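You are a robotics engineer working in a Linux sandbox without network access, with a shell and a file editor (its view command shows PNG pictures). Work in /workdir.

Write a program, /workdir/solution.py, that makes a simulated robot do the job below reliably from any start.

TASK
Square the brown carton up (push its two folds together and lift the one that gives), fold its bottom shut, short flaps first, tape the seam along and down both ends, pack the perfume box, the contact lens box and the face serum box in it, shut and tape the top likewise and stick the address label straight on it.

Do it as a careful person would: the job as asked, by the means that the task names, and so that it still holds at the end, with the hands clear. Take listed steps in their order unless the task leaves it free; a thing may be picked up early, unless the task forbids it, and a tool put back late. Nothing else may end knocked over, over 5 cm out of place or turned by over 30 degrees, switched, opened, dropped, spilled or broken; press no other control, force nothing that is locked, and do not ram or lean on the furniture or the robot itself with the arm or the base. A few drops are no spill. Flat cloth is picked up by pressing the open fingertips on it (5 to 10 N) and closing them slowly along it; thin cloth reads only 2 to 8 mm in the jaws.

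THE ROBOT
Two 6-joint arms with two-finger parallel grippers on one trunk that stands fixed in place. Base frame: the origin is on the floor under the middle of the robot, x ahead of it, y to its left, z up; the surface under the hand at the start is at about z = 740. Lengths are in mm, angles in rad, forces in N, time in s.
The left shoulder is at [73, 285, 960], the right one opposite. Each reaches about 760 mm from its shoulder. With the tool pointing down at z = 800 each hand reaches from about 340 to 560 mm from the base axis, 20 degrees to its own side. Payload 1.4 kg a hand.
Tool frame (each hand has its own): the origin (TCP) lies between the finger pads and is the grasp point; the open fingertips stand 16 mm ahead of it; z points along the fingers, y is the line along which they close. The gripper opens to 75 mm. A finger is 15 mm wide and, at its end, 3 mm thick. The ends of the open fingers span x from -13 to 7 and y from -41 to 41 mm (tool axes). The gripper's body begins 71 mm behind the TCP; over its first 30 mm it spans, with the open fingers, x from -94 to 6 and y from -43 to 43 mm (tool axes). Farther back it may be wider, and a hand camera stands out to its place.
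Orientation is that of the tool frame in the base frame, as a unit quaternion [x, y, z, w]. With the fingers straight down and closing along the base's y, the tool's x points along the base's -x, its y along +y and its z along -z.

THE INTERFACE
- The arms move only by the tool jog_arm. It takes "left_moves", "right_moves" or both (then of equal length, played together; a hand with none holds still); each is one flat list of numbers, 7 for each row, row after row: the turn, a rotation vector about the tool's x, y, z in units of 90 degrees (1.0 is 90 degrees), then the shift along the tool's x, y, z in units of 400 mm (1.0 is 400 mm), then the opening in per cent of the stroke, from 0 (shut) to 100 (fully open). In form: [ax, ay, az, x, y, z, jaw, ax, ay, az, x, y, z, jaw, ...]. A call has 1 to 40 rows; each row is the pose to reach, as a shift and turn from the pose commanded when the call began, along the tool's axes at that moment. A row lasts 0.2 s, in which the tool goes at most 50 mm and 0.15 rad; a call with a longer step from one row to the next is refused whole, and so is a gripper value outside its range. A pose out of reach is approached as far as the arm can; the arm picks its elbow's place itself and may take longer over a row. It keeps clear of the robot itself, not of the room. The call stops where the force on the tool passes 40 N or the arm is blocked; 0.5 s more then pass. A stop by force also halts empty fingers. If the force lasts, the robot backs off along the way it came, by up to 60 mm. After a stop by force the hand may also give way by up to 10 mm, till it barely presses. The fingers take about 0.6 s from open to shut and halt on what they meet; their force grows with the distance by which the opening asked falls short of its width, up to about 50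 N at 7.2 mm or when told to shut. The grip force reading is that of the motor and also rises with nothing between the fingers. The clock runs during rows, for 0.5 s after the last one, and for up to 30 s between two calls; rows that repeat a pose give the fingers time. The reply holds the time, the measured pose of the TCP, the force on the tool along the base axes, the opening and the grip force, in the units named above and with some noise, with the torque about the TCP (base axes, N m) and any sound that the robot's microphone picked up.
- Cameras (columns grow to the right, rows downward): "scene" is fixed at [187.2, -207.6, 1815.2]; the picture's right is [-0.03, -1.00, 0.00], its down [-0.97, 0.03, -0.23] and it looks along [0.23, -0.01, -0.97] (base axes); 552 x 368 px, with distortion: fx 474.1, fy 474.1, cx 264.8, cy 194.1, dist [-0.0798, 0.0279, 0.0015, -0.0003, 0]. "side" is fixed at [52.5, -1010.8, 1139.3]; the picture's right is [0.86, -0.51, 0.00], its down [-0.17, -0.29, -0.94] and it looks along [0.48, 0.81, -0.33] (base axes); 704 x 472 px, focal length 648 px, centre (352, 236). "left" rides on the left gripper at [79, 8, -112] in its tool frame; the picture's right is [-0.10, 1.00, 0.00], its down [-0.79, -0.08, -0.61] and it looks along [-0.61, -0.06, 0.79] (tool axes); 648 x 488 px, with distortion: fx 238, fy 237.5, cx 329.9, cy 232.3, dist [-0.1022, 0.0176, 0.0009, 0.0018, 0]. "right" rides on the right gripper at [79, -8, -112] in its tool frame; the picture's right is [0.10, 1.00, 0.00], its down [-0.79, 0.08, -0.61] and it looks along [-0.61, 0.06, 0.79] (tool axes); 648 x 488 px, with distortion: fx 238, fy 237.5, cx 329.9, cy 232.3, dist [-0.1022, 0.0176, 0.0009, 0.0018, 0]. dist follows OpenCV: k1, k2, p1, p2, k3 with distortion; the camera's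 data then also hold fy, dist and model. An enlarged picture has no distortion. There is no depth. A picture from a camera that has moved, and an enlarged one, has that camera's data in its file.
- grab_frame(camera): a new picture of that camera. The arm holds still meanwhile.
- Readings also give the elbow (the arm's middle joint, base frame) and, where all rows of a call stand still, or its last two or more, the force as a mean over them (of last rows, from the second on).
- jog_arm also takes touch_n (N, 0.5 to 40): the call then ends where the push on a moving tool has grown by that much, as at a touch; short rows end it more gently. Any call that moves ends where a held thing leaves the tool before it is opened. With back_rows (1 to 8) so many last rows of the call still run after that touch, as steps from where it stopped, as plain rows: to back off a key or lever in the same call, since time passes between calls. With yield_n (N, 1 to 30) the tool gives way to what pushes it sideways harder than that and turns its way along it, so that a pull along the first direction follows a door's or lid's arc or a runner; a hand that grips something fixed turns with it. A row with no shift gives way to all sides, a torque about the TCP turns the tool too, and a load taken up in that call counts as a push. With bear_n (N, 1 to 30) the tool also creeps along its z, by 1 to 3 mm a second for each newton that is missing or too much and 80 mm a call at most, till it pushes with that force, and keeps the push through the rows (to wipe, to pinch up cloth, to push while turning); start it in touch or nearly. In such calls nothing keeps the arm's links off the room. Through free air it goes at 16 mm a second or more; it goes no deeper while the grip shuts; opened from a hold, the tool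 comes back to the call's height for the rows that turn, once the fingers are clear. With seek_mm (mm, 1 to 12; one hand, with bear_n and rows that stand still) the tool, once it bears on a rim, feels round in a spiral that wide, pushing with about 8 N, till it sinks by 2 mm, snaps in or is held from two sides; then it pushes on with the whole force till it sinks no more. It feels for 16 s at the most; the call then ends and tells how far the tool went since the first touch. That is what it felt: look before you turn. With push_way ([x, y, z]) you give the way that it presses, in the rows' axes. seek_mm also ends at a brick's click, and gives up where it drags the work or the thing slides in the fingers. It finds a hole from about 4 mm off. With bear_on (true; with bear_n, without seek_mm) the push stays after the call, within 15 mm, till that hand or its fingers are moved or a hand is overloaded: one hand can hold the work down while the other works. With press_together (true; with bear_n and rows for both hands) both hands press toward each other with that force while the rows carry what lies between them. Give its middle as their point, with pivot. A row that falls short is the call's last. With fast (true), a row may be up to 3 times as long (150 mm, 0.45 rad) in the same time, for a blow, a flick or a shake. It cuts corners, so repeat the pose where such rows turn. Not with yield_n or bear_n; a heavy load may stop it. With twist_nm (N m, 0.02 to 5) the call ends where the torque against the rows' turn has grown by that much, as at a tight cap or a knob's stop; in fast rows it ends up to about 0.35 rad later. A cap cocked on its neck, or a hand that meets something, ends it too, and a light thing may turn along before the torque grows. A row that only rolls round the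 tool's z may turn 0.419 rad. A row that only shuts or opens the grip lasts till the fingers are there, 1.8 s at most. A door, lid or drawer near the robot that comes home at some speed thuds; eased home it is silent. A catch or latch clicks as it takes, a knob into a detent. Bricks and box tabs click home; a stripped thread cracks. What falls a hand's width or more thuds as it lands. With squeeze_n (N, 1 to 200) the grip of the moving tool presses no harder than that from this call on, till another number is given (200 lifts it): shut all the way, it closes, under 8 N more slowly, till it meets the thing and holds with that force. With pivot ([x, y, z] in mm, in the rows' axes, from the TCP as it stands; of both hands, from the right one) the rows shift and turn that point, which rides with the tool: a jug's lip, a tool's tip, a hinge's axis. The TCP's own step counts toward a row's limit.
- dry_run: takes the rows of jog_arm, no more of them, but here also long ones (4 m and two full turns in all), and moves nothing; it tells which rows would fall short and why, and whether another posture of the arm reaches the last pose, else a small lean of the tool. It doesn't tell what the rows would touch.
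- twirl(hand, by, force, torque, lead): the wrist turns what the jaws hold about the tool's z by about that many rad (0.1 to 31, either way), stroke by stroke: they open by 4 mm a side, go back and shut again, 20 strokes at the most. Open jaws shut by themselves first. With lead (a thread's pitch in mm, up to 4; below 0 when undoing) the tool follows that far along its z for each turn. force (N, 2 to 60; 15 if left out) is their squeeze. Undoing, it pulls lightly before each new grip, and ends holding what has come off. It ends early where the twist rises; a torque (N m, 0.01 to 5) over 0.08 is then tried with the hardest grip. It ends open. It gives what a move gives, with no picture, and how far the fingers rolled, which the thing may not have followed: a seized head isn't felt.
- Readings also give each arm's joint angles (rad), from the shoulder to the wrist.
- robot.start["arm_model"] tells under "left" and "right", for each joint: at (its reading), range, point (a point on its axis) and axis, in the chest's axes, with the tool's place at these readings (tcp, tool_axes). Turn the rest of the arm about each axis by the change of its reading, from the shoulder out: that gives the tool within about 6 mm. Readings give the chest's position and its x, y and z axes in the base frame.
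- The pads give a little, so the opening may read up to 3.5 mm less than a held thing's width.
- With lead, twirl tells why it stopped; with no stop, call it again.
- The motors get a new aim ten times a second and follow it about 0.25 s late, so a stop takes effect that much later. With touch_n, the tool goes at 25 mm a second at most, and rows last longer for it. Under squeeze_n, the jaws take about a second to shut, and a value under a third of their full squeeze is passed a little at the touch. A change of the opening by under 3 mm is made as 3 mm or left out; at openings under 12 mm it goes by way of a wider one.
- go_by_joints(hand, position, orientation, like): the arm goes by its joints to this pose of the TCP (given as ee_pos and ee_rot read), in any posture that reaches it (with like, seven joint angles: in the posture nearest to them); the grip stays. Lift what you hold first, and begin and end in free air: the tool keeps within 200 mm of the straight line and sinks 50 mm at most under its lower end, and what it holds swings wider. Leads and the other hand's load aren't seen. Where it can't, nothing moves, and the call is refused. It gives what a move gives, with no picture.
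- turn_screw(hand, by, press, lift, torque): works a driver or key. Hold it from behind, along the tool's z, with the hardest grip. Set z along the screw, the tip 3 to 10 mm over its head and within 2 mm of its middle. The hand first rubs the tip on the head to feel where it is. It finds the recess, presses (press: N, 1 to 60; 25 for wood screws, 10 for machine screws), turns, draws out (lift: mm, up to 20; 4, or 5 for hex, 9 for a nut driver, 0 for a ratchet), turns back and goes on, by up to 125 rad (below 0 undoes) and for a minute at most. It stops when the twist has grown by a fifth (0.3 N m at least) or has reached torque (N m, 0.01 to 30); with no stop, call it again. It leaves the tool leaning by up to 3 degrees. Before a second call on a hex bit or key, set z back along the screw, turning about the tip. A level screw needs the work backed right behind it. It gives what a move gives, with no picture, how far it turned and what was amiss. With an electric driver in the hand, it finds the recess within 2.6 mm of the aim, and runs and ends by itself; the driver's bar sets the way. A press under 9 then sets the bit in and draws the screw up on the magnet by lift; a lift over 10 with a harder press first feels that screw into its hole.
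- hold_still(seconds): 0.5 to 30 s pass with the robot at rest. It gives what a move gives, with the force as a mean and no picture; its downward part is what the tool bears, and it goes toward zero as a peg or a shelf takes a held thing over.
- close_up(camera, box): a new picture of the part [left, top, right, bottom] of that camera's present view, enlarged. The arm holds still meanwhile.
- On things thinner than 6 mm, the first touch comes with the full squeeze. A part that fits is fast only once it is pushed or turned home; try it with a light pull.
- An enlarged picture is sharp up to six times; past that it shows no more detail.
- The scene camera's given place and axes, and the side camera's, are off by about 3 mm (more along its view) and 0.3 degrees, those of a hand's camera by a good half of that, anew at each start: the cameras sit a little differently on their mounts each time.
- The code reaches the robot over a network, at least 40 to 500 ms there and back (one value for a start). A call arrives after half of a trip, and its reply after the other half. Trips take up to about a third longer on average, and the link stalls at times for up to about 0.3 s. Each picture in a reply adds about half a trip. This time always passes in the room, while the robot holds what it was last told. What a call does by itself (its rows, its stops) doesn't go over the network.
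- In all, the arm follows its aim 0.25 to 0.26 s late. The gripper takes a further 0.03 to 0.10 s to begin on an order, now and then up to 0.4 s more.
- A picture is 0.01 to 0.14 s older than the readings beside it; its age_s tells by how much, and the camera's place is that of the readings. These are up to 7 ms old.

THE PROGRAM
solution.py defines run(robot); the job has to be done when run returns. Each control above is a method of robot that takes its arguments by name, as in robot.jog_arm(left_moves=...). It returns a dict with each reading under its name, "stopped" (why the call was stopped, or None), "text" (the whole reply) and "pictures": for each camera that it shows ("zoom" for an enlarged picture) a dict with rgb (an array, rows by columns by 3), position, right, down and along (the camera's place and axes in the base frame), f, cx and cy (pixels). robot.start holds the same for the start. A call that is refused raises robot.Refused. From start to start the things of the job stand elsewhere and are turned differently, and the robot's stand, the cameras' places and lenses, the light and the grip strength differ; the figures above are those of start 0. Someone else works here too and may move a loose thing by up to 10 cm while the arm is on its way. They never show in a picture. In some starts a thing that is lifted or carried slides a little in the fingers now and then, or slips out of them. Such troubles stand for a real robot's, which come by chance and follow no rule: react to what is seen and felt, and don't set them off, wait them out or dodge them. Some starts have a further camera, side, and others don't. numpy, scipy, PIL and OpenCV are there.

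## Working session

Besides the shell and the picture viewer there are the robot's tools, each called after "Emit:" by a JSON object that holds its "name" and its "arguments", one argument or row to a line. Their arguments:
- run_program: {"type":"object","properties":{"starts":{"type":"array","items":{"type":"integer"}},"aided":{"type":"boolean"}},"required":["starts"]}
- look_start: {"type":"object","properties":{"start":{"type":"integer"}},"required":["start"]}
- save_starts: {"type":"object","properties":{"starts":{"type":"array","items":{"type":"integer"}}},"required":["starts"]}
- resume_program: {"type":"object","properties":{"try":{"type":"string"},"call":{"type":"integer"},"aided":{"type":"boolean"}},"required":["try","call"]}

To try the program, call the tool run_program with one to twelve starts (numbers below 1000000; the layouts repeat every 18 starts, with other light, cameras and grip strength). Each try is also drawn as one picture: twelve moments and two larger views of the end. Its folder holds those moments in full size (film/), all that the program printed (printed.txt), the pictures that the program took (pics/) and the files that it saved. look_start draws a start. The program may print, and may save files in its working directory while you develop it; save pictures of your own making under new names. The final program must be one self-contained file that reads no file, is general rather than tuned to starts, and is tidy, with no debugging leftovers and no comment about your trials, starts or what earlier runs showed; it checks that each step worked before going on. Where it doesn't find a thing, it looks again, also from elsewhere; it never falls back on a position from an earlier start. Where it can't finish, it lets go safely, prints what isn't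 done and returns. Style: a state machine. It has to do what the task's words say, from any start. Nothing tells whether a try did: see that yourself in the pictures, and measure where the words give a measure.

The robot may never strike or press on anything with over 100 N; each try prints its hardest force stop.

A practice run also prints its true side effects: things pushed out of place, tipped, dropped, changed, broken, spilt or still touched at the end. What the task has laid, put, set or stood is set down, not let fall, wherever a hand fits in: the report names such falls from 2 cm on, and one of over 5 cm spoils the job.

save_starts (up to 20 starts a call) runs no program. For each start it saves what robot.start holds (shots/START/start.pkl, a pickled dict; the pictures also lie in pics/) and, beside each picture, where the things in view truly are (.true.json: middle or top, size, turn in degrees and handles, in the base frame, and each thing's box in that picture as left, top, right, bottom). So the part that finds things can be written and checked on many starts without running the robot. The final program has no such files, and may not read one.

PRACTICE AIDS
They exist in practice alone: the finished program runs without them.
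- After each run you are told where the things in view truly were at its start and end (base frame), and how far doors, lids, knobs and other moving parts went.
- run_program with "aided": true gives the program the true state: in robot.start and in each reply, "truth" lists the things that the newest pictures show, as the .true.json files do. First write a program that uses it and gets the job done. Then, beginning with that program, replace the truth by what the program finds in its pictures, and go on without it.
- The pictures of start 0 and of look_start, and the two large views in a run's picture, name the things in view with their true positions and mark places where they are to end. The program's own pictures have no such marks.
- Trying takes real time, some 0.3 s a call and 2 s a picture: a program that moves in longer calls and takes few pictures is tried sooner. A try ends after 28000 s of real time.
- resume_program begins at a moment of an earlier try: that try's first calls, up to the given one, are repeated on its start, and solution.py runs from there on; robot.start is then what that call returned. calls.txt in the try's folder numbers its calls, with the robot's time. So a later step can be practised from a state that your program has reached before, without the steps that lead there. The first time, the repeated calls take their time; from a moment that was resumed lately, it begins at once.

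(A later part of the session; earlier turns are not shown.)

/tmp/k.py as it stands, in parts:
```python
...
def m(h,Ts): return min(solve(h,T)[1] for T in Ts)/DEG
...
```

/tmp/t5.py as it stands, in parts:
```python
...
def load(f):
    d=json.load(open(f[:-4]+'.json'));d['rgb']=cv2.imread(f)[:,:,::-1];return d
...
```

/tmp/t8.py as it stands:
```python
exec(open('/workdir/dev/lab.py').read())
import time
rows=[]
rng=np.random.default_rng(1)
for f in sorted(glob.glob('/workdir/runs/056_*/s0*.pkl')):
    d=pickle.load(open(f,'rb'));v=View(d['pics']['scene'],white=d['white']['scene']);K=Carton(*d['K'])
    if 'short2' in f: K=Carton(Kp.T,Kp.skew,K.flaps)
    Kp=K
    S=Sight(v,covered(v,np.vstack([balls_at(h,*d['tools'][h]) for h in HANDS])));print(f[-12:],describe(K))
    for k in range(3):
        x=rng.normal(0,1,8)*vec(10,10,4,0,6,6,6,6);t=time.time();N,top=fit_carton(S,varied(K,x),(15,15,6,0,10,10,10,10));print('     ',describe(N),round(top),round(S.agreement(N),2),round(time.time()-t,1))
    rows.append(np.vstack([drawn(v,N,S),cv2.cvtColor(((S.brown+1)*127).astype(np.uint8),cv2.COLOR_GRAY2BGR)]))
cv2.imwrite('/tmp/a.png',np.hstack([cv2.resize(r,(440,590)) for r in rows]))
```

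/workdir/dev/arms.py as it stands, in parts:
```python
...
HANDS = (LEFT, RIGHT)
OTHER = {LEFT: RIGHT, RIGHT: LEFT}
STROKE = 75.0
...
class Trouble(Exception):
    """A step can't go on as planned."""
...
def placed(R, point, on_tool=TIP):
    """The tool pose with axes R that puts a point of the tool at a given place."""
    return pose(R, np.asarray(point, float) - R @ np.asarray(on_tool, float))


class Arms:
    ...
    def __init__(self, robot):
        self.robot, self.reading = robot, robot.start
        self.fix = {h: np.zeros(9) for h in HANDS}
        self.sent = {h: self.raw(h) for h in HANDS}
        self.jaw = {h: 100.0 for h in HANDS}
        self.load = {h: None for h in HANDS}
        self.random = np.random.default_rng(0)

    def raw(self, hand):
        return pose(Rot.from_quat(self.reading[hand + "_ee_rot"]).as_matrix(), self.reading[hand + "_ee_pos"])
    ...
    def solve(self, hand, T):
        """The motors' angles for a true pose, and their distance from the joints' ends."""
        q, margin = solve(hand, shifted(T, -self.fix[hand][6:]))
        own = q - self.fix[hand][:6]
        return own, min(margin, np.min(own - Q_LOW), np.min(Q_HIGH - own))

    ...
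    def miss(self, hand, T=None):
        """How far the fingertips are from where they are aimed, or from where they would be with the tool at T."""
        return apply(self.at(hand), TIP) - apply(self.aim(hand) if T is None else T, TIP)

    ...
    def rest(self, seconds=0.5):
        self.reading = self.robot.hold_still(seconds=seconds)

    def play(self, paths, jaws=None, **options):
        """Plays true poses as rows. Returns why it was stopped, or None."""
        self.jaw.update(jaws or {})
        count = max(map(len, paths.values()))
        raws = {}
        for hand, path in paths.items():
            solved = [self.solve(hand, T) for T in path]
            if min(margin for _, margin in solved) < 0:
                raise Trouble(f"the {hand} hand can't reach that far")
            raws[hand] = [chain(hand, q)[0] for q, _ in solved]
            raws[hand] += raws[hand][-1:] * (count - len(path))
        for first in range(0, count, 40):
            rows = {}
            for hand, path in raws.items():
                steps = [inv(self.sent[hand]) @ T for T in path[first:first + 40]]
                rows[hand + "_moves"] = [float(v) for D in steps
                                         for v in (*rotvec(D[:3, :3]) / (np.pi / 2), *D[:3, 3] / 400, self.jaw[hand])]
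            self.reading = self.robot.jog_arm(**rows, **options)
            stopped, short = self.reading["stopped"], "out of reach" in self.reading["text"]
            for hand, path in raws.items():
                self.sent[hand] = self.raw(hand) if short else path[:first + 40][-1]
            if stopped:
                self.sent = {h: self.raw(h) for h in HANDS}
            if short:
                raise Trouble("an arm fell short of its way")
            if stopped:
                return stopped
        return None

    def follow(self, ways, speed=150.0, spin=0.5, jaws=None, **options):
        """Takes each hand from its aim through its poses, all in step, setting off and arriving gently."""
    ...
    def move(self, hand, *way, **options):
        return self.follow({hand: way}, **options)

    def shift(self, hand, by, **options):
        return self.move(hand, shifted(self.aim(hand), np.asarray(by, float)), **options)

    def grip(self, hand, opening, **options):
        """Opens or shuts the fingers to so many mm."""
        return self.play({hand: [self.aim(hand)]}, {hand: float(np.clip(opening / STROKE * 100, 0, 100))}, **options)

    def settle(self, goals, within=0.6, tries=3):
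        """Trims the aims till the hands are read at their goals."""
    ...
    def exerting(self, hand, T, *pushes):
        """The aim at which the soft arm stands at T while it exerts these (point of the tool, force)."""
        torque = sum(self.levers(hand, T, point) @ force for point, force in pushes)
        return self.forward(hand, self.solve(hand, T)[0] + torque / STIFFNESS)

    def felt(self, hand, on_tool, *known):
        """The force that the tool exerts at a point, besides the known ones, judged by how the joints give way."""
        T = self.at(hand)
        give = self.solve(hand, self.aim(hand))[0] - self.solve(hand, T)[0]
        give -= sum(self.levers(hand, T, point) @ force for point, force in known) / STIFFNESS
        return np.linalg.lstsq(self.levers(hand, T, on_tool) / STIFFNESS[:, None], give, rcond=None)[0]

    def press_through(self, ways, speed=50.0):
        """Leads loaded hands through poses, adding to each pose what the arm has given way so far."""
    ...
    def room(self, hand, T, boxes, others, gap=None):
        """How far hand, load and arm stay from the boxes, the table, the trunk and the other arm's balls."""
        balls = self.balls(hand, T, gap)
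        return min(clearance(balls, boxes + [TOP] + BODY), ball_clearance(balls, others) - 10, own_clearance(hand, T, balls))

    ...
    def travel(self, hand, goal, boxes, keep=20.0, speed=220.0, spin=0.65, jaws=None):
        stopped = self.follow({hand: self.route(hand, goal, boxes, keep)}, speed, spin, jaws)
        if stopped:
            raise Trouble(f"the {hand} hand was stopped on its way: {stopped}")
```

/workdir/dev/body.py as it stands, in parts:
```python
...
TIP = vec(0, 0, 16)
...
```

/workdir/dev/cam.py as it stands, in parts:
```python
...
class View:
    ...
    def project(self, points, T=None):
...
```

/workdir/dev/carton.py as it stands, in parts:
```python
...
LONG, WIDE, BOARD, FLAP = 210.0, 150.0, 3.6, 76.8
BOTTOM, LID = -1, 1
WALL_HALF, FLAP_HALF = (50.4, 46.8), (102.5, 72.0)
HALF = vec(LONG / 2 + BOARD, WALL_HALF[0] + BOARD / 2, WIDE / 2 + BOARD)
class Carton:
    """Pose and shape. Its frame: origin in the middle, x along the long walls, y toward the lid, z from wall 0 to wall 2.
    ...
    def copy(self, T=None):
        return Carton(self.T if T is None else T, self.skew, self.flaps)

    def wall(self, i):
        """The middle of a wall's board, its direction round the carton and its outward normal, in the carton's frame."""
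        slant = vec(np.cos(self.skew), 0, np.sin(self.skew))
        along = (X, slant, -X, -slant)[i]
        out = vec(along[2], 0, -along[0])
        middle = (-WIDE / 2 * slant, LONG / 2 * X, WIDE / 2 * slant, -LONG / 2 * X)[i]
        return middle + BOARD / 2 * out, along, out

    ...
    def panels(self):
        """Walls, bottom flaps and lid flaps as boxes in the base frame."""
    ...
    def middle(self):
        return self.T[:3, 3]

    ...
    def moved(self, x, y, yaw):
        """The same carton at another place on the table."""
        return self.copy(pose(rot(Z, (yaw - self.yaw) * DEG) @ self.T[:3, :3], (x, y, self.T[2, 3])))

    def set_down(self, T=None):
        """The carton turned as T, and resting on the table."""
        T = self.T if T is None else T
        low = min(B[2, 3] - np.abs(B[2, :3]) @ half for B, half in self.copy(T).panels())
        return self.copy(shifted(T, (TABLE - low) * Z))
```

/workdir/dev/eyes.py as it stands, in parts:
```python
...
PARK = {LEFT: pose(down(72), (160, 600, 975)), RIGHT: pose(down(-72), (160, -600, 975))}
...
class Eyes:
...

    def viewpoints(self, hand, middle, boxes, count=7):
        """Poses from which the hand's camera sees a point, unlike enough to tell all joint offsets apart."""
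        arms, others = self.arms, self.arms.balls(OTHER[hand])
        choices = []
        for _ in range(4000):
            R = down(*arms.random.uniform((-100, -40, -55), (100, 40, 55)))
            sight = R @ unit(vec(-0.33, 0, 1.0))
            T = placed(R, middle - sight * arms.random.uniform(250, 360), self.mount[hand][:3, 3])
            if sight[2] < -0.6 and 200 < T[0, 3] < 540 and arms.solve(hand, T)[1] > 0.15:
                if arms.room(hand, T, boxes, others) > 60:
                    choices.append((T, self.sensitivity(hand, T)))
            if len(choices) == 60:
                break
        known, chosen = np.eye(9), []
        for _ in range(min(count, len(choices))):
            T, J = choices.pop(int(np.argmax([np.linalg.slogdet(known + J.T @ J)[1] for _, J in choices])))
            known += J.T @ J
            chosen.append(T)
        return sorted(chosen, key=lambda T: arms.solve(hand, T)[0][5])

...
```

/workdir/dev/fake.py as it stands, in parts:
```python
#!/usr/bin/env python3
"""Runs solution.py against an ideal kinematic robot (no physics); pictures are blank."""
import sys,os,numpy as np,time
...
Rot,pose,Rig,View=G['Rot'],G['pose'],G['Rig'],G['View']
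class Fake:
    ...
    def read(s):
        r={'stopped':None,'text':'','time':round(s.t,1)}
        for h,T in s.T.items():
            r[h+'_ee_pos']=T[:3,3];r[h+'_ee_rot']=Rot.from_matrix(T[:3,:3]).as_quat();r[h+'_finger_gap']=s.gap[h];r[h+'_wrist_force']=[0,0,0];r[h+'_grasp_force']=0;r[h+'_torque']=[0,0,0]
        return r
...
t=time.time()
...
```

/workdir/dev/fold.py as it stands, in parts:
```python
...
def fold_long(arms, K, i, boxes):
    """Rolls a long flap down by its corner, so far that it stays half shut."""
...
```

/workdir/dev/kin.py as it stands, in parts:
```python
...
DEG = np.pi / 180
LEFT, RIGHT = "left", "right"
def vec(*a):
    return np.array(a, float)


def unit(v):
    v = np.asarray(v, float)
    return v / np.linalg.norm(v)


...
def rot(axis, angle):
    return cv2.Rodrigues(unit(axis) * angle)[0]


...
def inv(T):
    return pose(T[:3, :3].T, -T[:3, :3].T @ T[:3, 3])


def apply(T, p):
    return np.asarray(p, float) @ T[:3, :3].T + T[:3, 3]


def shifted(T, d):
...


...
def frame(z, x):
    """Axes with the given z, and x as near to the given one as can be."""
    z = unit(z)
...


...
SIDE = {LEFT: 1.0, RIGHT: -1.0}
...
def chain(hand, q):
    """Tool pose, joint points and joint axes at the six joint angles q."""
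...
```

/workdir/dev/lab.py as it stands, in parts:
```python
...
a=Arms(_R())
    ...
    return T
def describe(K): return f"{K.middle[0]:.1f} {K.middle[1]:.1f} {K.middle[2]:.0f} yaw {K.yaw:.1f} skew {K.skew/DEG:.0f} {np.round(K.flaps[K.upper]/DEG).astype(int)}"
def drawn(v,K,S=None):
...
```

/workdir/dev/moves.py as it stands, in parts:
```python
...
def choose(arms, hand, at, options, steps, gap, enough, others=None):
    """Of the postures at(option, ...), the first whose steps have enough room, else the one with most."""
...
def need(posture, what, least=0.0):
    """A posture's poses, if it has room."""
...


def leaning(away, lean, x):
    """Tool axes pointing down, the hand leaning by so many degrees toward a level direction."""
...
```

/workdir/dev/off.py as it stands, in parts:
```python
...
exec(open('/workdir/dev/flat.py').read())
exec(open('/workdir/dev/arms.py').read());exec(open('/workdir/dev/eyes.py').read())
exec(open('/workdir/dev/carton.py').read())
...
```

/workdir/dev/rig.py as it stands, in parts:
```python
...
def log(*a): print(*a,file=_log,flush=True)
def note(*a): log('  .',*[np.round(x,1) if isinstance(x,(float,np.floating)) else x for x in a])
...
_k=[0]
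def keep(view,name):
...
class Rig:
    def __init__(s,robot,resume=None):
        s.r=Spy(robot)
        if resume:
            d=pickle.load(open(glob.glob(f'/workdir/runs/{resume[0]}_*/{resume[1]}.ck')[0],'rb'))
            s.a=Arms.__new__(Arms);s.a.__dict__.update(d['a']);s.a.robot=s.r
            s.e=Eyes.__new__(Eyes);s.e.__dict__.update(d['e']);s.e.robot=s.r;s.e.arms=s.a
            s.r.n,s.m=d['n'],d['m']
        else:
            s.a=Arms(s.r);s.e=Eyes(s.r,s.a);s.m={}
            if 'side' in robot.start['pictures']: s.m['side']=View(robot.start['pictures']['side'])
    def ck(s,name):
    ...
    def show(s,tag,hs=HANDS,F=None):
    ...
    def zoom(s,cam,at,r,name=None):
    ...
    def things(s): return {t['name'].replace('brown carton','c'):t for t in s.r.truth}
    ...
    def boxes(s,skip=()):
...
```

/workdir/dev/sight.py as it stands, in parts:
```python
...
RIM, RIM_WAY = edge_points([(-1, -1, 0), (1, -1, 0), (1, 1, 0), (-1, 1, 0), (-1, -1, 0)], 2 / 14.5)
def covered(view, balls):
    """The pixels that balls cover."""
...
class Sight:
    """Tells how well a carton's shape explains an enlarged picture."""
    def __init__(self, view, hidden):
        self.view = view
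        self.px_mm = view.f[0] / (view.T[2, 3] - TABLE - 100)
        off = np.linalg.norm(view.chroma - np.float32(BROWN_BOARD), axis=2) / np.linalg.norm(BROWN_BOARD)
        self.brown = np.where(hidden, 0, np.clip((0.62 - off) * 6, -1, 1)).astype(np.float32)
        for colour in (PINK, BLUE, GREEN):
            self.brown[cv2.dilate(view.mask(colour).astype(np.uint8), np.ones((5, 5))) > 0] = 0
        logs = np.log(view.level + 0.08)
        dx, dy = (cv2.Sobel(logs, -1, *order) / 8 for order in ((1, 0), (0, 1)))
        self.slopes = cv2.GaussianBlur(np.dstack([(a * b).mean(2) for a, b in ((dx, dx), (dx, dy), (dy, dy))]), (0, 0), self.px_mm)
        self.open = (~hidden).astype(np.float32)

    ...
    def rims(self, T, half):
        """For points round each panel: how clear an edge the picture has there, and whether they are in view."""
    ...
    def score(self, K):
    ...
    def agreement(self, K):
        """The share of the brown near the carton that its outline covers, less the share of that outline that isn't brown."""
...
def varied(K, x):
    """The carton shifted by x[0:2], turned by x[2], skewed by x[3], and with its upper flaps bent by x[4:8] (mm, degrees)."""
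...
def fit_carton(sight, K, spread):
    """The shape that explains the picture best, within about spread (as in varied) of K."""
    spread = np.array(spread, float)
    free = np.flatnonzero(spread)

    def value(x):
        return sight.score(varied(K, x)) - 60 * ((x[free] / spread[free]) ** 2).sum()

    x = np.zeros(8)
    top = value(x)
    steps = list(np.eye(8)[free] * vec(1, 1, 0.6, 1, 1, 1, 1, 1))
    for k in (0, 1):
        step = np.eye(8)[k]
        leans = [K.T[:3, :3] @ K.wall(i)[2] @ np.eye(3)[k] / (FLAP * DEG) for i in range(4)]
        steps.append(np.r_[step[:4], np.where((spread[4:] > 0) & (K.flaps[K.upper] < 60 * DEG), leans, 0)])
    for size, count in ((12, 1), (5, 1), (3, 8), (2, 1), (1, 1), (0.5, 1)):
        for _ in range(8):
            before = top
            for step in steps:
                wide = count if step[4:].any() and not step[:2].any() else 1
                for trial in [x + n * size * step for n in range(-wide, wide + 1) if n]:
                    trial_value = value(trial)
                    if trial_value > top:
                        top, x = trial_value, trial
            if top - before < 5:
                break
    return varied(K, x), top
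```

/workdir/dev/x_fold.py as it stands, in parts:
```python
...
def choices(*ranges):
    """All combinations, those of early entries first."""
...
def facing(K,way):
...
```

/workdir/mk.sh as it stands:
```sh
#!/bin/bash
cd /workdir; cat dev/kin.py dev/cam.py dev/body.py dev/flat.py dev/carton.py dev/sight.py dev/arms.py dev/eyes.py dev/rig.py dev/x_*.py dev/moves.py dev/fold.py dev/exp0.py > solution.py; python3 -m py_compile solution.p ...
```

View /tmp/a.png

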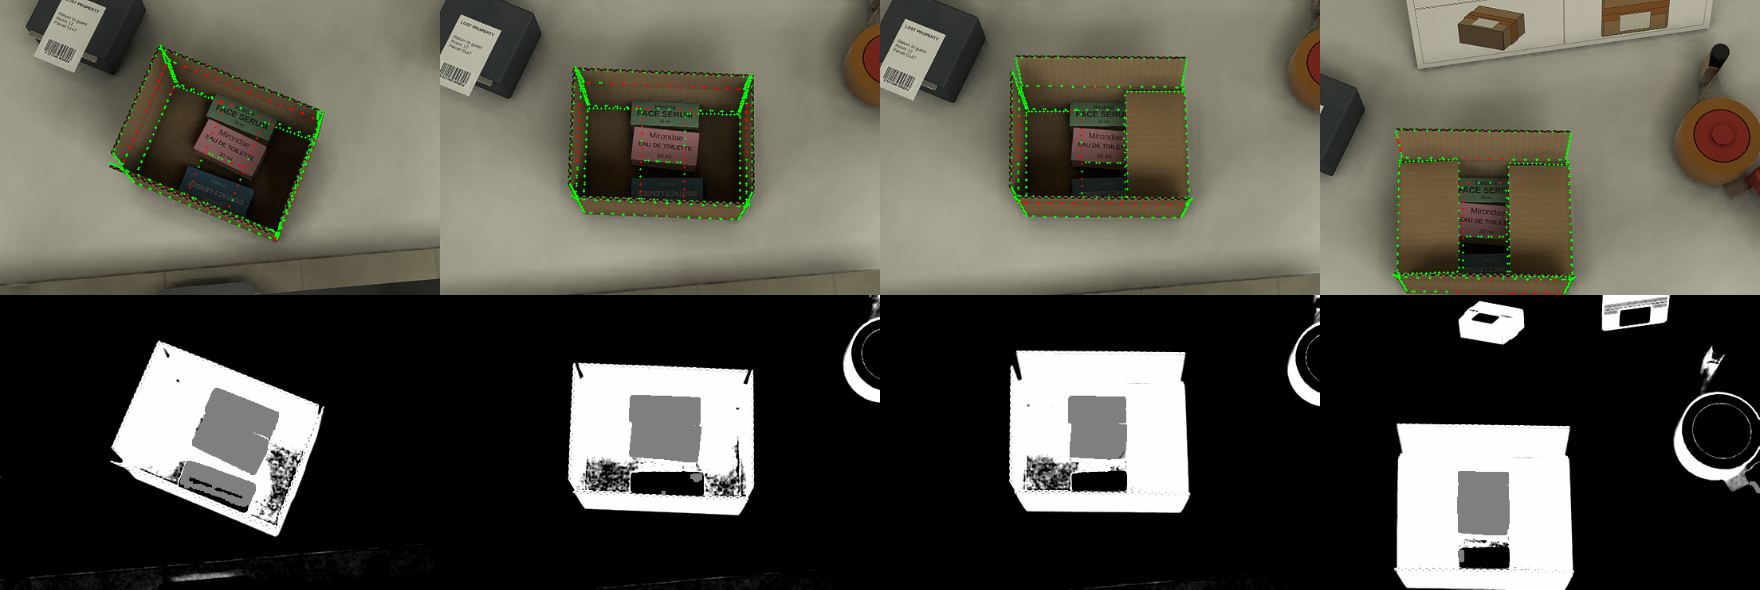

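```bash
cd /workdir; python3 - <<'E'
s=open('/workdir/dev/sight.py').read()
s=s.replace("self.brown = np.where(hidden, 0, np.clip((0.62 - off) * 6, -1, 1)).astype(np.float32)","self.brown = np.where(hidden | (view.grey < 0.1), 0, np.clip((0.62 - off) * 6, -1, 1)).astype(np.float32)")
a=s.index("    x = np.zeros(8)\n    top = value(x)")
s=s[:a]+'''    def climb(x, steps, sizes):
        top = value(x)
        for size, count in sizes:
            for _ in range(8):
                before = top
                for step in steps:
                    wide = 1 if step[:3].any() else count
                    for trial in [x + n * size * step for n in range(-wide, wide + 1) if n]:
                        trial_value = value(trial)
                        if trial_value > top:
                            top, x = trial_value, trial
                if top - before < 5:
                    break
        return top, x

    single = list(np.eye(8)[free] * vec(1, 1, 0.6, 1, 1, 1, 1, 1))
    upright = (spread[4:] > 0) & (K.flaps[K.upper] < 60 * DEG)
    rims_kept = [np.r_[way[:2], 0, 0, upright * [K.T[:3, :3] @ K.wall(i)[2] @ way / (FLAP * DEG) for i in range(4)]]
                 for way in (X, Y)]
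    _, rough = climb(np.zeros(8), single[:3], ((16, 1), (6, 1), (3, 1)))
    starts = [rough + np.r_[8 * way[:2], np.zeros(6)] for way in (0 * X, K.far, -K.far, K.left, -K.left)]
    _, x = max((climb(x, (single + rims_kept)[::-1], ((3, 8), (2, 1))) for x in starts), key=lambda found: found[0])
    top, x = climb(x, single + rims_kept, ((2, 4), (1, 1), (0.5, 1)))
    return varied(K, x), top
'''
open('/workdir/dev/sight.py','w').write(s)
s=open('/workdir/dev/arms.py').read()
s=s.replace("        self.random = np.random.default_rng(0)\n","        self.random = np.random.default_rng(0)\n        self.heard = \"\"\n")
s=s.replace('''            stopped, short =''','''            self.heard += "".join(line for line in self.reading["text"].split("\\n") if "heard" in line)
            stopped, short =''')
open('/workdir/dev/arms.py','w').write(s)
s=open('/workdir/dev/eyes.py').read()
s=s.replace('''    def viewpoints(''','''    def sight(self, point):
        """An enlarged picture for finding the carton in, but for what the arms hide."""
        view = self.zoom(point, 200)
        balls = []
        for hand in HANDS:
            _, joints, _ = chain(hand, self.arms.solve(hand, self.arms.at(hand))[0])
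            balls += [self.arms.balls(hand), [np.r_[joints[1] + s * (joints[2] - joints[1]), 45] for s in np.linspace(0, 1, 6)]]
        return Sight(view, covered(view, np.vstack(balls)))

    def viewpoints(''')
open('/workdir/dev/eyes.py','w').write(s)
s=open('/workdir/dev/rig.py').read()
s=s.replace("s.a.robot=s.r\n","s.a.robot=s.r;s.a.heard=''\n")
s+='''    def see(s,K,tag,spread=(15,15,6,0,10,10,10,10)):
        S=s.e.sight(K.middle+30*Z);N,top=fit_carton(S,K,spread);keep(drawn(S.view,N,S),tag);s.m['K']=N
        T=s.things();log(f'{tag} t={s.r.t}',describe(N),round(S.agreement(N),2),' TRUE',' '.join(sorted(f"{''.join(w[0] for w in k.split()[1:3])}={t['now']:.0f}" for k,t in T.items() if 'now' in t and ('top' in k)==(N.upper==LID))))
        return N
def describe(K): return f"{K.middle[0]:.1f} {K.middle[1]:.1f} {K.middle[2]:.0f} yaw {K.yaw:.1f} skew {K.skew/DEG:.0f} {np.round(K.flaps[K.upper]/DEG).astype(int)}"
def drawn(v,K,S=None):
    im=v.rgb.copy();T,half=(np.array(a) for a in zip(*K.panels()))
    clear,w=S.rims(T,half);pts=np.einsum("pij,pcj->pci", T[:, :3, :3], RIM * half[:, None]) + T[:, None, :3, 3]
    for p,c,k in zip(v.project(pts)[:,::2].reshape(-1,2),clear[:,::2].ravel(),w[:,::2].ravel()):
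        if k>0: cv2.circle(im,(int(p[0]+.5),int(p[1]+.5)),1,(0,255,0) if c>.4 else (255,0,0),-1)
    return im
'''
open('/workdir/dev/rig.py','w').write(s)
s=open('/workdir/dev/lab.py').read()
open('/workdir/dev/lab.py','w').write(s[:s.index('def describe')])
s=open('/workdir/dev/fake.py').read()
s=s.replace("t=time.time()","Rig.see=lambda s,K,*a,**k:K\nt=time.time()").replace("'text':''","'text':'heard: rip snap'")
open('/workdir/dev/fake.py','w').write(s)
E
cat > dev/turn.py <<'E'

# ---------------------------------------------------------------- carrying the carton between the fingertips

TIP_CORNERS = np.array([(x, y, 16) for x in (-8, 5) for y in (-3, 3)], float)
CLAMP = 7.0


def on_end_wall(hand, point, yaw, lean, way, gap=0, roll=0):
    """Shut fingertips at the hand's end of the carton, on the axis through a point."""
    far, left = rot(Z, yaw * DEG + 1e-9).T[:2]
    own = SIDE[hand] * left
    away = own * np.cos(way * DEG) - far * np.sin(way * DEG)
    R = rot(left, roll * DEG + 1e-9) @ leaning(away, lean, np.cross(Z, away) * SIDE[hand])
    corner = TIP_CORNERS[np.argmax(TIP_CORNERS @ R.T @ (1e-3 * R[:, 0] - own))]
    return placed(R, point + own * (HALF[0] + gap), corner)


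def clamping(arms, hand, T, yaw, force):
    return arms.exerting(hand, T, (TIP, -force * SIDE[hand] * rot(Z, yaw * DEG + 1e-9)[:, 1]))


def carry_way(K, N):
    """Where the fingertips' axis goes, as (point, yaw), and where the carton is meanwhile."""
    stations = [(K, 0)] + [(K.moved(*(K.middle + s * (N.middle - K.middle))[:2], K.yaw + s * (N.yaw - K.yaw)), 22)
                           for s in (0, 0.5, 1)] + [(N, 0)]
    return [(M.middle + (34 + up) * Z, M.yaw, M.copy(shifted(M.T, up * Z))) for M, up in stations]


def carry_posture(arms, K, N, hand, boxes):
    """at(station, gap) for carrying the carton from K to N."""
    way = carry_way(K, N)

    def at(option, n, gap=0):
        return on_end_wall(hand, *way[n][:2], *option, gap)

    def steps(at):
        return ([(at(n, 22), boxes + way[n][2].panels(), []) for n in (0, -1)]
                + [(at(n), boxes, way[n][2].panels()) for n in (0, 2, -1)]
                + [(clamping(arms, hand, at(n), way[n][1], CLAMP), [], []) for n in (1, -2)])

    return choose(arms, hand, at, choices((48, 42, 55, 62), (15, 0, 30, 45, -15)), steps, 0, 8)


def carry(arms, K, N, boxes):
    """Lifts the carton a little between the two hands and sets it down as N."""
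    way = carry_way(K, N)
    at = {h: need(carry_posture(arms, K, N, h, boxes), "carry the carton") for h in HANDS}

    def go(stations, force, speed, gap=0):
        arms.follow({h: [clamping(arms, h, at[h](n, gap), way[n][1], force) for n in stations] for h in HANDS}, speed, 0.4)

    for hand in HANDS:
        arms.grip(hand, 0, squeeze_n=200)
        arms.travel(hand, at[hand](0, 22), boxes + K.panels(), keep=12)
    go([0], 0, 40)
    go([0], CLAMP, 30)
    go([1], CLAMP, 100)
    go([2, 3], CLAMP, 80)
    go([4], CLAMP, 40)
    go([4], 0, 40)
    go([4], 0, 50, 22)
E
cat > dev/tape.py <<'E'

# ---------------------------------------------------------------- taping

# The gun's frame: origin on the table under its middle as it lies on its side, x toward its nose, z along the roll's axis.
ROLLER, BLADE, GUN_WEIGHT = vec(142, -52, 28), vec(131, -27, 28), (vec(30, 0, 26), 4.0)
GUN_BALLS = np.array([(36 + 30 * np.cos(a), 7 + 30 * np.sin(a), z, 24) for a in np.arange(8) * np.pi / 4 for z in (20, 38)]
                     + [(x, -17, 29, 15) for x in (-140, -115, -90, -65, -40)] + [(100, -22, z, 14) for z in (12, 42)], float)
TAPING_GRIP = pose(frame(vec(np.sin(17 * DEG), 0, -np.cos(17 * DEG)), X), (-62, -17, 27))
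PAST_END, TAIL = HALF[0] + 12, 52.0


def gun_at(K, s, u, beta):
    """The gun with its roller s to the left of the carton's middle and u over its top, tilted by beta from hanging."""
    nose = -Z * np.cos(beta * DEG) - K.left * np.sin(beta * DEG)
    return placed(frame(-K.far, nose), K.middle + s * K.left + (HALF[1] + u) * Z, ROLLER)


def straddle_posture(arms, K, boxes):
    """The open left hand astride the seam; at(height)."""

    def at(lean, up):
        return placed(leaning(K.left, lean, K.left), K.middle + 60 * K.left + (WALL_HALF[0] + BOARD / 2 + up) * Z, (5, 0, 16))

    return choose(arms, LEFT, at, (35, 45, 25), lambda at: [(at(up), boxes, []) for up in (70, 0)], 75, 12)


def pin_posture(arms, K, grip, boxes):
    """The left fingertips on the far flap, out of the gun's way; at(height)."""
    sweep = np.vstack([arms.balls(RIGHT, gun_at(K, *stop) @ grip, 22) for stop in
                       ((0, 12, 0), (50, 12, 10), (100, 5, 30), (125, 10, 46), (120, -55, 50), (125, -55, 15))])

    def at(option, up):
        s, lean, way, spin = option
        away = K.left * np.cos(way * DEG) + K.far * np.sin(way * DEG)
        return placed(leaning(away, lean, away) @ rot(Z, spin * DEG), K.middle + s * K.left + 56 * K.far + (HALF[1] + up) * Z, (3, 0, 16))

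    options = choices((20, 0, 40), (45, 38), (45, 60, 75), (-45, -70, -90))
    return choose(arms, LEFT, at, options, lambda at: [(at(up), boxes, []) for up in (30, -12)], 0, 20, sweep)


def taping_spare(arms, K, boxes):
    """The least room that the hands have in taping a carton that stands there."""
    held, arms.load[RIGHT] = arms.load[RIGHT], carried(TAPING_GRIP, GUN_BALLS)
    stops = ((-160, -45, -30), (-PAST_END, -TAIL, -30), (-PAST_END, 25, -15), (-60, 12, -6), (0, 12, 0), (45, 12, 10), (95, 12, 30),
             (PAST_END + 10, 15, 45), (PAST_END - 25, -TAIL, 50), (PAST_END, -TAIL, 26), (HALF[0] + 45, 60, 15))
    steps = [(gun_at(K, *stop) @ TAPING_GRIP, boxes, []) for stop in stops]
    spare = [score(arms, RIGHT, steps, 22, None, 20, -np.inf) - 8]
    if spare[0] > -10:
        spare += [straddle_posture(arms, K, boxes).spare - 6, pin_posture(arms, K, TAPING_GRIP, boxes).spare - 10]
    arms.load[RIGHT] = held
    return min(spare)


def carried(grip, balls):
    """A thing's balls in the frame of the tool that holds it."""
    return np.column_stack([apply(inv(grip), balls[:, :3]), balls[:, 3]])


class Taper:
    """Lays one strip with the gun in the right hand, from the right end wall over the seam to the left one."""

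    def __init__(self, arms, K, grip, boxes):
        self.arms, self.K, self.grip, self.boxes = arms, K, grip, boxes
        self.roller = apply(inv(grip), ROLLER)
        self.weight = apply(inv(grip), GUN_WEIGHT[0]), GUN_WEIGHT[1] * Z
        self.axes = np.column_stack([K.far, K.left, Z])
        self.bias = np.zeros(3)

    def aim(self, s, u, beta, along=0, up=0):
        """The aim for a place of the roller, at which it pushes with so many newtons."""
        T = shifted(gun_at(self.K, s, u, beta) @ self.grip, self.bias)
        return self.arms.exerting(RIGHT, T, self.weight, (self.roller, along * self.K.left + up * Z))

    def lead(self, stop, speed=30, free=(0,)):
        """Takes the roller to a stop and tells where it got to; the miss along the free axes is made up for from then on."""
        if self.arms.move(RIGHT, self.aim(*stop), speed=speed):
            raise Trouble("the tape gun met something")
        where = (apply(self.arms.at(RIGHT), self.roller) - self.K.middle) @ self.axes - HALF[1] * Z
        for k in free:
            self.bias += 0.7 * (vec(0, *stop[:2]) - where)[k] * self.axes[:, k]
        note("roller", stop, where, self.arms.felt(RIGHT, self.roller, self.weight) @ self.axes)
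        return where

    def reach(self, stop, there):
        for _ in range(4):
            if there(self.lead(stop, free=(0, 1, 2))):
                return
        raise Trouble("the roller didn't get round the corner")

    def flatten(self):
        at = need(straddle_posture(self.arms, self.K, self.boxes), "hold the flaps down")
        self.arms.grip(LEFT, STROKE, squeeze_n=200)
        self.arms.travel(LEFT, at(75), self.boxes + self.K.panels(), keep=10)
        for up, gap in ((40, 75), (28, 72), (18, 62), (9, 50), (3, 40), (0, 36)):
            self.arms.jaw[LEFT] = gap / STROKE * 100
            self.arms.press_through({LEFT: [at(up)]})
        note("flat", self.arms.miss(LEFT, at(0)), self.arms.felt(LEFT, TIP))
        self.K.flaps[self.K.upper][:] = np.pi / 2
        return at

    def stick(self):
        """Presses the tape's end on the right wall and rolls up it; the roll is heard once the tape holds."""
        for push in (5, 7, 9):
            self.lead((-PAST_END - 18, -TAIL + 4, -30), 60, (0, 1, 2))
            self.lead((-PAST_END - 12, -TAIL + 4, -30), 60, (0, 1, 2))
            self.lead((-PAST_END, -TAIL + 4, -30, push))
            self.arms.heard = ""
            self.lead((-PAST_END, -8, -22, push - 1, 1.5))
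            if "rip" in self.arms.heard:
                return
        raise Trouble("the tape didn't stick to the end wall")

    def pin(self):
        """Moves the left hand out of the seam's way, and holds the carton down with it."""
        at = need(pin_posture(self.arms, self.K, self.grip, self.boxes), "hold the carton down")
        self.arms.grip(LEFT, 0)
        self.arms.travel(LEFT, at(30), self.boxes + self.K.panels(), keep=10)
        self.arms.move(LEFT, at(2), speed=50)
        before = self.arms.miss(LEFT, at(0))
        self.arms.move(LEFT, self.arms.exerting(LEFT, at(0), (TIP, -9 * Z)), speed=40)
        sway = (self.arms.miss(LEFT, at(0)) - before) @ self.K.far
        note("pin", before, self.arms.miss(LEFT, at(0)), self.arms.felt(LEFT, TIP) @ self.axes)
        if abs(sway) > 6 and self.K.upper == BOTTOM:
            self.K.T = shifted(self.K.T, sway * self.K.far)
        return at

    def cut(self):
        """Tips the gun till its blade bites."""
        self.arms.heard = ""
        for beta in (42, 34, 26, 18, 10):
            blade = gun_at(self.K, 0, 0, beta)[:3, :3] @ (BLADE - ROLLER) @ self.K.left
            self.lead((HALF[0] + max(12, -blade), -TAIL, beta, -4, -1.5), 40)
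            if "snap" in self.arms.heard:
                return
        raise Trouble("the tape wasn't cut")

    def lay(self):
        arms = self.arms
        arms.travel(RIGHT, self.aim(-160, -45, -30), self.boxes + self.K.panels(), keep=20)
        astride = self.flatten()
        self.stick()
        self.reach((-PAST_END, 20, -15, 0, 2), lambda where: where[2] > 15)
        self.reach((-98, 18, -12, 1.5, 1), lambda where: where[1] > -106 and where[2] > 11)
        self.lead((-98, 12, -10, 1.5, -7))
        for s in (-65, -30, 0):
            self.lead((s, 12, s / 10, 1.5, -8), 35, (0, 1))
        arms.move(LEFT, shifted(astride(45), 15 * self.K.left), speed=60)
        pin = self.pin()
        for s, beta in ((45, 10), (95, 30)):
            self.lead((s, 12, beta, 1.5, -7), 35, (0, 1))
        self.lead((100, 14, 36, 1.5, 0), 35, (0, 1))
        self.reach((PAST_END + 8, 13, 45, 2, 0), lambda where: where[1] > PAST_END + 2)
        self.reach((PAST_END + 6, -10, 50, 0.5, -2), lambda where: where[2] < -2)
        self.lead((PAST_END, -10, 50, -4, -1.5))
        self.lead((PAST_END, -TAIL, 50, -4, -1.5), free=(0, 2))
        self.cut()
        self.lead((HALF[0] + 45, -TAIL, 15))
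        self.lead((HALF[0] + 45, 60, 15), 60)
        arms.travel(RIGHT, self.aim(-100, 60, -10), self.boxes + self.K.panels(), keep=20)
        arms.move(LEFT, pin(30), speed=50)
E
mkdir -p dev/gone; mv dev/x_fold.py dev/x_flip.py dev/x_turn.py dev/x_tape.py dev/x_pack.py dev/x_best.py dev/gone/
cat > dev/x_dev.py <<'E'
def standing(x,y,yaw,up,xsign=-1):
    ux=rot(Z,yaw*DEG+1e-9)@(xsign*Y);K=Carton(pose(np.column_stack([ux,up*Z,np.cross(ux,up*Z)]),(x,y,0)))
    if up>0: K.flaps[BOTTOM][:]=90*DEG
    return K.set_down()
GOODS={'face serum box':(92,34,34),'contact lens box':(96,44,26),'perfume box':(88,46,36)}
def watch(g,h,point,sights,boxes,ds=(220,180,260,300),off=.3):
    a=g.a
    for sight,d,yaw in choices(sights,ds,sorted(range(-180,180,15),key=abs)):
        T=pose(frame(sight,rot(Z,yaw*DEG)@-Y)@rot(X,-off),point-unit(sight)*d)@inv(g.e.mount[h])
        if a.solve(h,T)[1]>0.1 and a.room(h,T,boxes,a.balls(OTHER[h]))>25:
            try: return a.travel(h,T,boxes,keep=10,jaws={h:100})
            except Trouble as x: log(x)
    log('no view')
E
sed -i 's#dev/fold.py#dev/fold.py dev/turn.py dev/tape.py#' mk.sh; ./mk.sh; python3 /tmp/t8.py | tail -8
cat > /tmp/t7.py <<'E'
exec(open('/workdir/dev/lab.py').read())
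import time
for up in(1,-1):
  for yaw in(20,30,40,50):
    print('up',up,'yaw',yaw,end='   ');t=time.time()
    for x in(340,370,400,430):
        print(f'{x}:',' '.join(f'{taping_spare(a,standing(x,y,yaw,up),[]):3.0f}' for y in(-60,-100,-140,-170,-200)),end=' | ')
    print(round(time.time()-t))
for up in(1,-1):
    K=standing(385,-145,-10,up);print([[round(min(carry_posture(a,K,K.moved(x,y,yaw),h,[]).spare for h in HANDS)) for yaw in(20,30,40)] for x,y in((370,-140),(400,-140),(400,-100))])
E
python3 /tmp/t7.py
```

```text
6_short1.pkl 388.3 -144.6 792 yaw -5.5 skew 88 [-2 87 -2  0]
      390.3 -145.7 792 yaw -5.5 skew 88 [-8 84 -5  0] 33326 0.92 3.2
      390.4 -145.5 792 yaw -5.4 skew 88 [-8 85 -5  0] 33363 0.92 2.6
      390.3 -145.4 792 yaw -5.5 skew 88 [-8 85 -5  0] 33401 0.92 2.6
8_short2.pkl 388.3 -144.6 792 yaw -5.5 skew 88 [-2 87 -2 87]
      390.2 -145.5 792 yaw -5.7 skew 88 [-6 83 -8 83] 35917 0.95 2.6
      390.6 -145.7 792 yaw -5.5 skew 88 [-6 88 -9 83] 35792 0.95 2.6
      390.6 -145.4 792 yaw -5.6 skew 88 [-6 86 -9 80] 35797 0.95 2.5
up 1 yaw 20   340: -21 -26 -35 -35 -34 | 370: -35 -46 -45 -54 -68 | 400: -56 -58 -65 -78 -92 | 430: -64 -76 -90 -102 -117 | 1
up 1 yaw 30   340:   6   6   6   6   6 | 370:  -2  -4  -2   1   6 | 400: -25 -25 -19  -9 -53 | 430: -49 -42 -51 -63 -76 | 1
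up 1 yaw 40   340:   6   6   6   6   6 | 370:   6   6   6   6   6 | 400:   6   6   6   6   6 | 430:   3   6   6   6  -2 | 0
up 1 yaw 50   340:   6   6   6   5  -5 | 370:   6   6   6   1 -10 | 400:   6   6   6  -0 -55 | 430:   6   6  -9 -57 -75 | 0
up -1 yaw 20   340: -57 -50 -38 -55 -69 | 370: -58 -55 -65 -77 -91 | 400: -62 -74 -88 -100 -114 | 430: -87 -99 -113 -125 -139 | 1
up -1 yaw 30   340: -17  -6  -6   6   6 | 370: -34 -23  -9  -4 -51 | 400: -42 -24 -51 -61 -73 | 430: -54 -61 -74 -85 -97 | 1
up -1 yaw 40   340:   6   6   6   6   6 | 370:   6   6   6   6   6 | 400:  -1   5   6   6  -3 | 430: -13  -2   2 -14 -24 | 1
up -1 yaw 50   340:   6   6   6   6 -19 | 370:   6   6   6  -4 -61 | 400:   6   6 -11 -59 -78 | 430:   6 -31 -63 -79 -98 | 0
[[8, 8, 8], [8, 8, 8], [8, 8, 8]]
[[8, 8, 8], [8, 8, 8], [8, 8, 8]]
```

```bash
cd /workdir; cat >> dev/x_dev.py <<'E'
def take_gun(g,G,boxes):
    a=g.a;h=RIGHT;H=TAPING_GRIP;T=G@H
    a.grip(h,55,squeeze_n=200);a.travel(h,shifted(T,70*Z),boxes,keep=15);g.snap('over gun',h);a.move(h,T,speed=60);a.settle({h:T})
    a.grip(h,0);a.rest();g.show('gripped',[h]);g.snap('gripped',h)
    a.load[h]=carried(H,GUN_BALLS);a.shift(h,90*Z,speed=50);g.snap('lifted',h)
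def put_gun(g,G,boxes):
    a=g.a;h=RIGHT;H=TAPING_GRIP;T=G@H;w=(apply(inv(H),(30,0,26)),4*Z)
    a.travel(h,a.exerting(h,shifted(T,50*Z),w),boxes,keep=15);a.move(h,a.exerting(h,shifted(T,6*Z),w),speed=60);a.move(h,T,speed=20)
    a.grip(h,50);a.load[h]=None;a.move(h,shifted(T,70*Z),speed=60)
def snap(s,tag,h):
    r=s.r.grab_frame(camera=h);keep(r['pictures'][h]['rgb'],tag)
    pickle.dump(dict(pic=r['pictures'][h],truth=r.get('truth'),tools={h:(s.a.at(h),s.a.gap(h),s.a.load[h]) for h in HANDS},mount=s.e.mount,K=s.m.get('K') and (s.m['K'].T,s.m['K'].skew,s.m['K'].flaps)),open(f'h{_k[0]:03d}_{tag}.pkl','wb'))
Rig.snap=snap
E
sed -i 's/^t=time.time()/Rig.snap=lambda *a:None\nt=time.time()/' dev/fake.py
cat > dev/exp0.py <<'E'
def run(robot):
    g=Rig(robot,('056','s'));a=g.a;boxes=g.boxes(tuple(GOODS));K=standing(390,-145,-6,1);K.flaps[LID][:]=vec(-5,87,-5,87)*DEG
    K=g.see(K,'start')
    def park(*hs):
        for h in hs: a.travel(h,PARK[h],boxes+K.panels())
    fold_long(a,K,K.facing(-X),boxes);K=g.see(K,'long1')
    fold_long(a,K,K.facing(X),boxes);park(LEFT);K=g.see(K,'long2');g.ck('h')
    N=K.moved(380,-140,42);carry(a,K,N,boxes);K=N;park(*HANDS);K=g.see(K,'carried');g.ck('i')
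    G=pose(rot(Z,22*DEG),(457,-492,740));boxes=g.boxes(tuple(GOODS)+('gun',))
    take_gun(g,G,boxes+K.panels());t=Taper(a,K,TAPING_GRIP,boxes)
    a.travel(RIGHT,t.aim(-160,-45,-30),boxes+K.panels(),keep=20);g.snap('hanging',RIGHT);g.ck('j')
    t.lay();g.snap('after',RIGHT);put_gun(g,G,boxes+K.panels());boxes=g.boxes(tuple(GOODS));park(*HANDS);K=g.see(K,'taped');g.zoom('side',K.middle,130,'side');g.ck('m')
E
./mk.sh; python3 dev/fake.py 2>&1| sed 's/np.float64//g; s/array//g' | grep -v '^  \. \(long\|short\|roller\)'
```

```text
   TEXT[671] heard: rip snap
   TEXT[672] heard: rip snap
   TEXT[673] heard: rip snap
   TEXT[674] heard: rip snap
  . pinch left 2.0 [-0.  0. -0.]
   TEXT[675] heard: rip snap
   TEXT[676] heard: rip snap
   TEXT[677] heard: rip snap
   TEXT[678] heard: rip snap
   TEXT[679] heard: rip snap
   TEXT[680] heard: rip snap
   TEXT[681] heard: rip snap
   TEXT[682] heard: rip snap
   TEXT[683] heard: rip snap
   TEXT[684] heard: rip snap
   TEXT[685] heard: rip snap
   TEXT[686] heard: rip snap
   TEXT[687] heard: rip snap
   TEXT[688] heard: rip snap
   TEXT[689] heard: rip snap

cpu 0.1 sim 35
Traceback (most recent call last):
  File "/workdir/dev/fake.py", line 37, in <module>
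    try: G['run'](F)
         ~~~~~~~~^^^
  File "solution.py", line 1589, in run
    fold_long(a,K,K.facing(X),boxes);park(LEFT);K=g.see(K,'long2');g.ck('h')
    ~~~~~~~~~^^^^^^^^^^^^^^^^^^^^^^^
  File "solution.py", line 1349, in fold_long
    at = need(corner_posture(arms, K, i, boxes), "fold a long flap", -4)
  File "solution.py", line 1177, in need
    raise Trouble(f"no room to {what}")
sol_.Trouble: no room to fold a long flap
```

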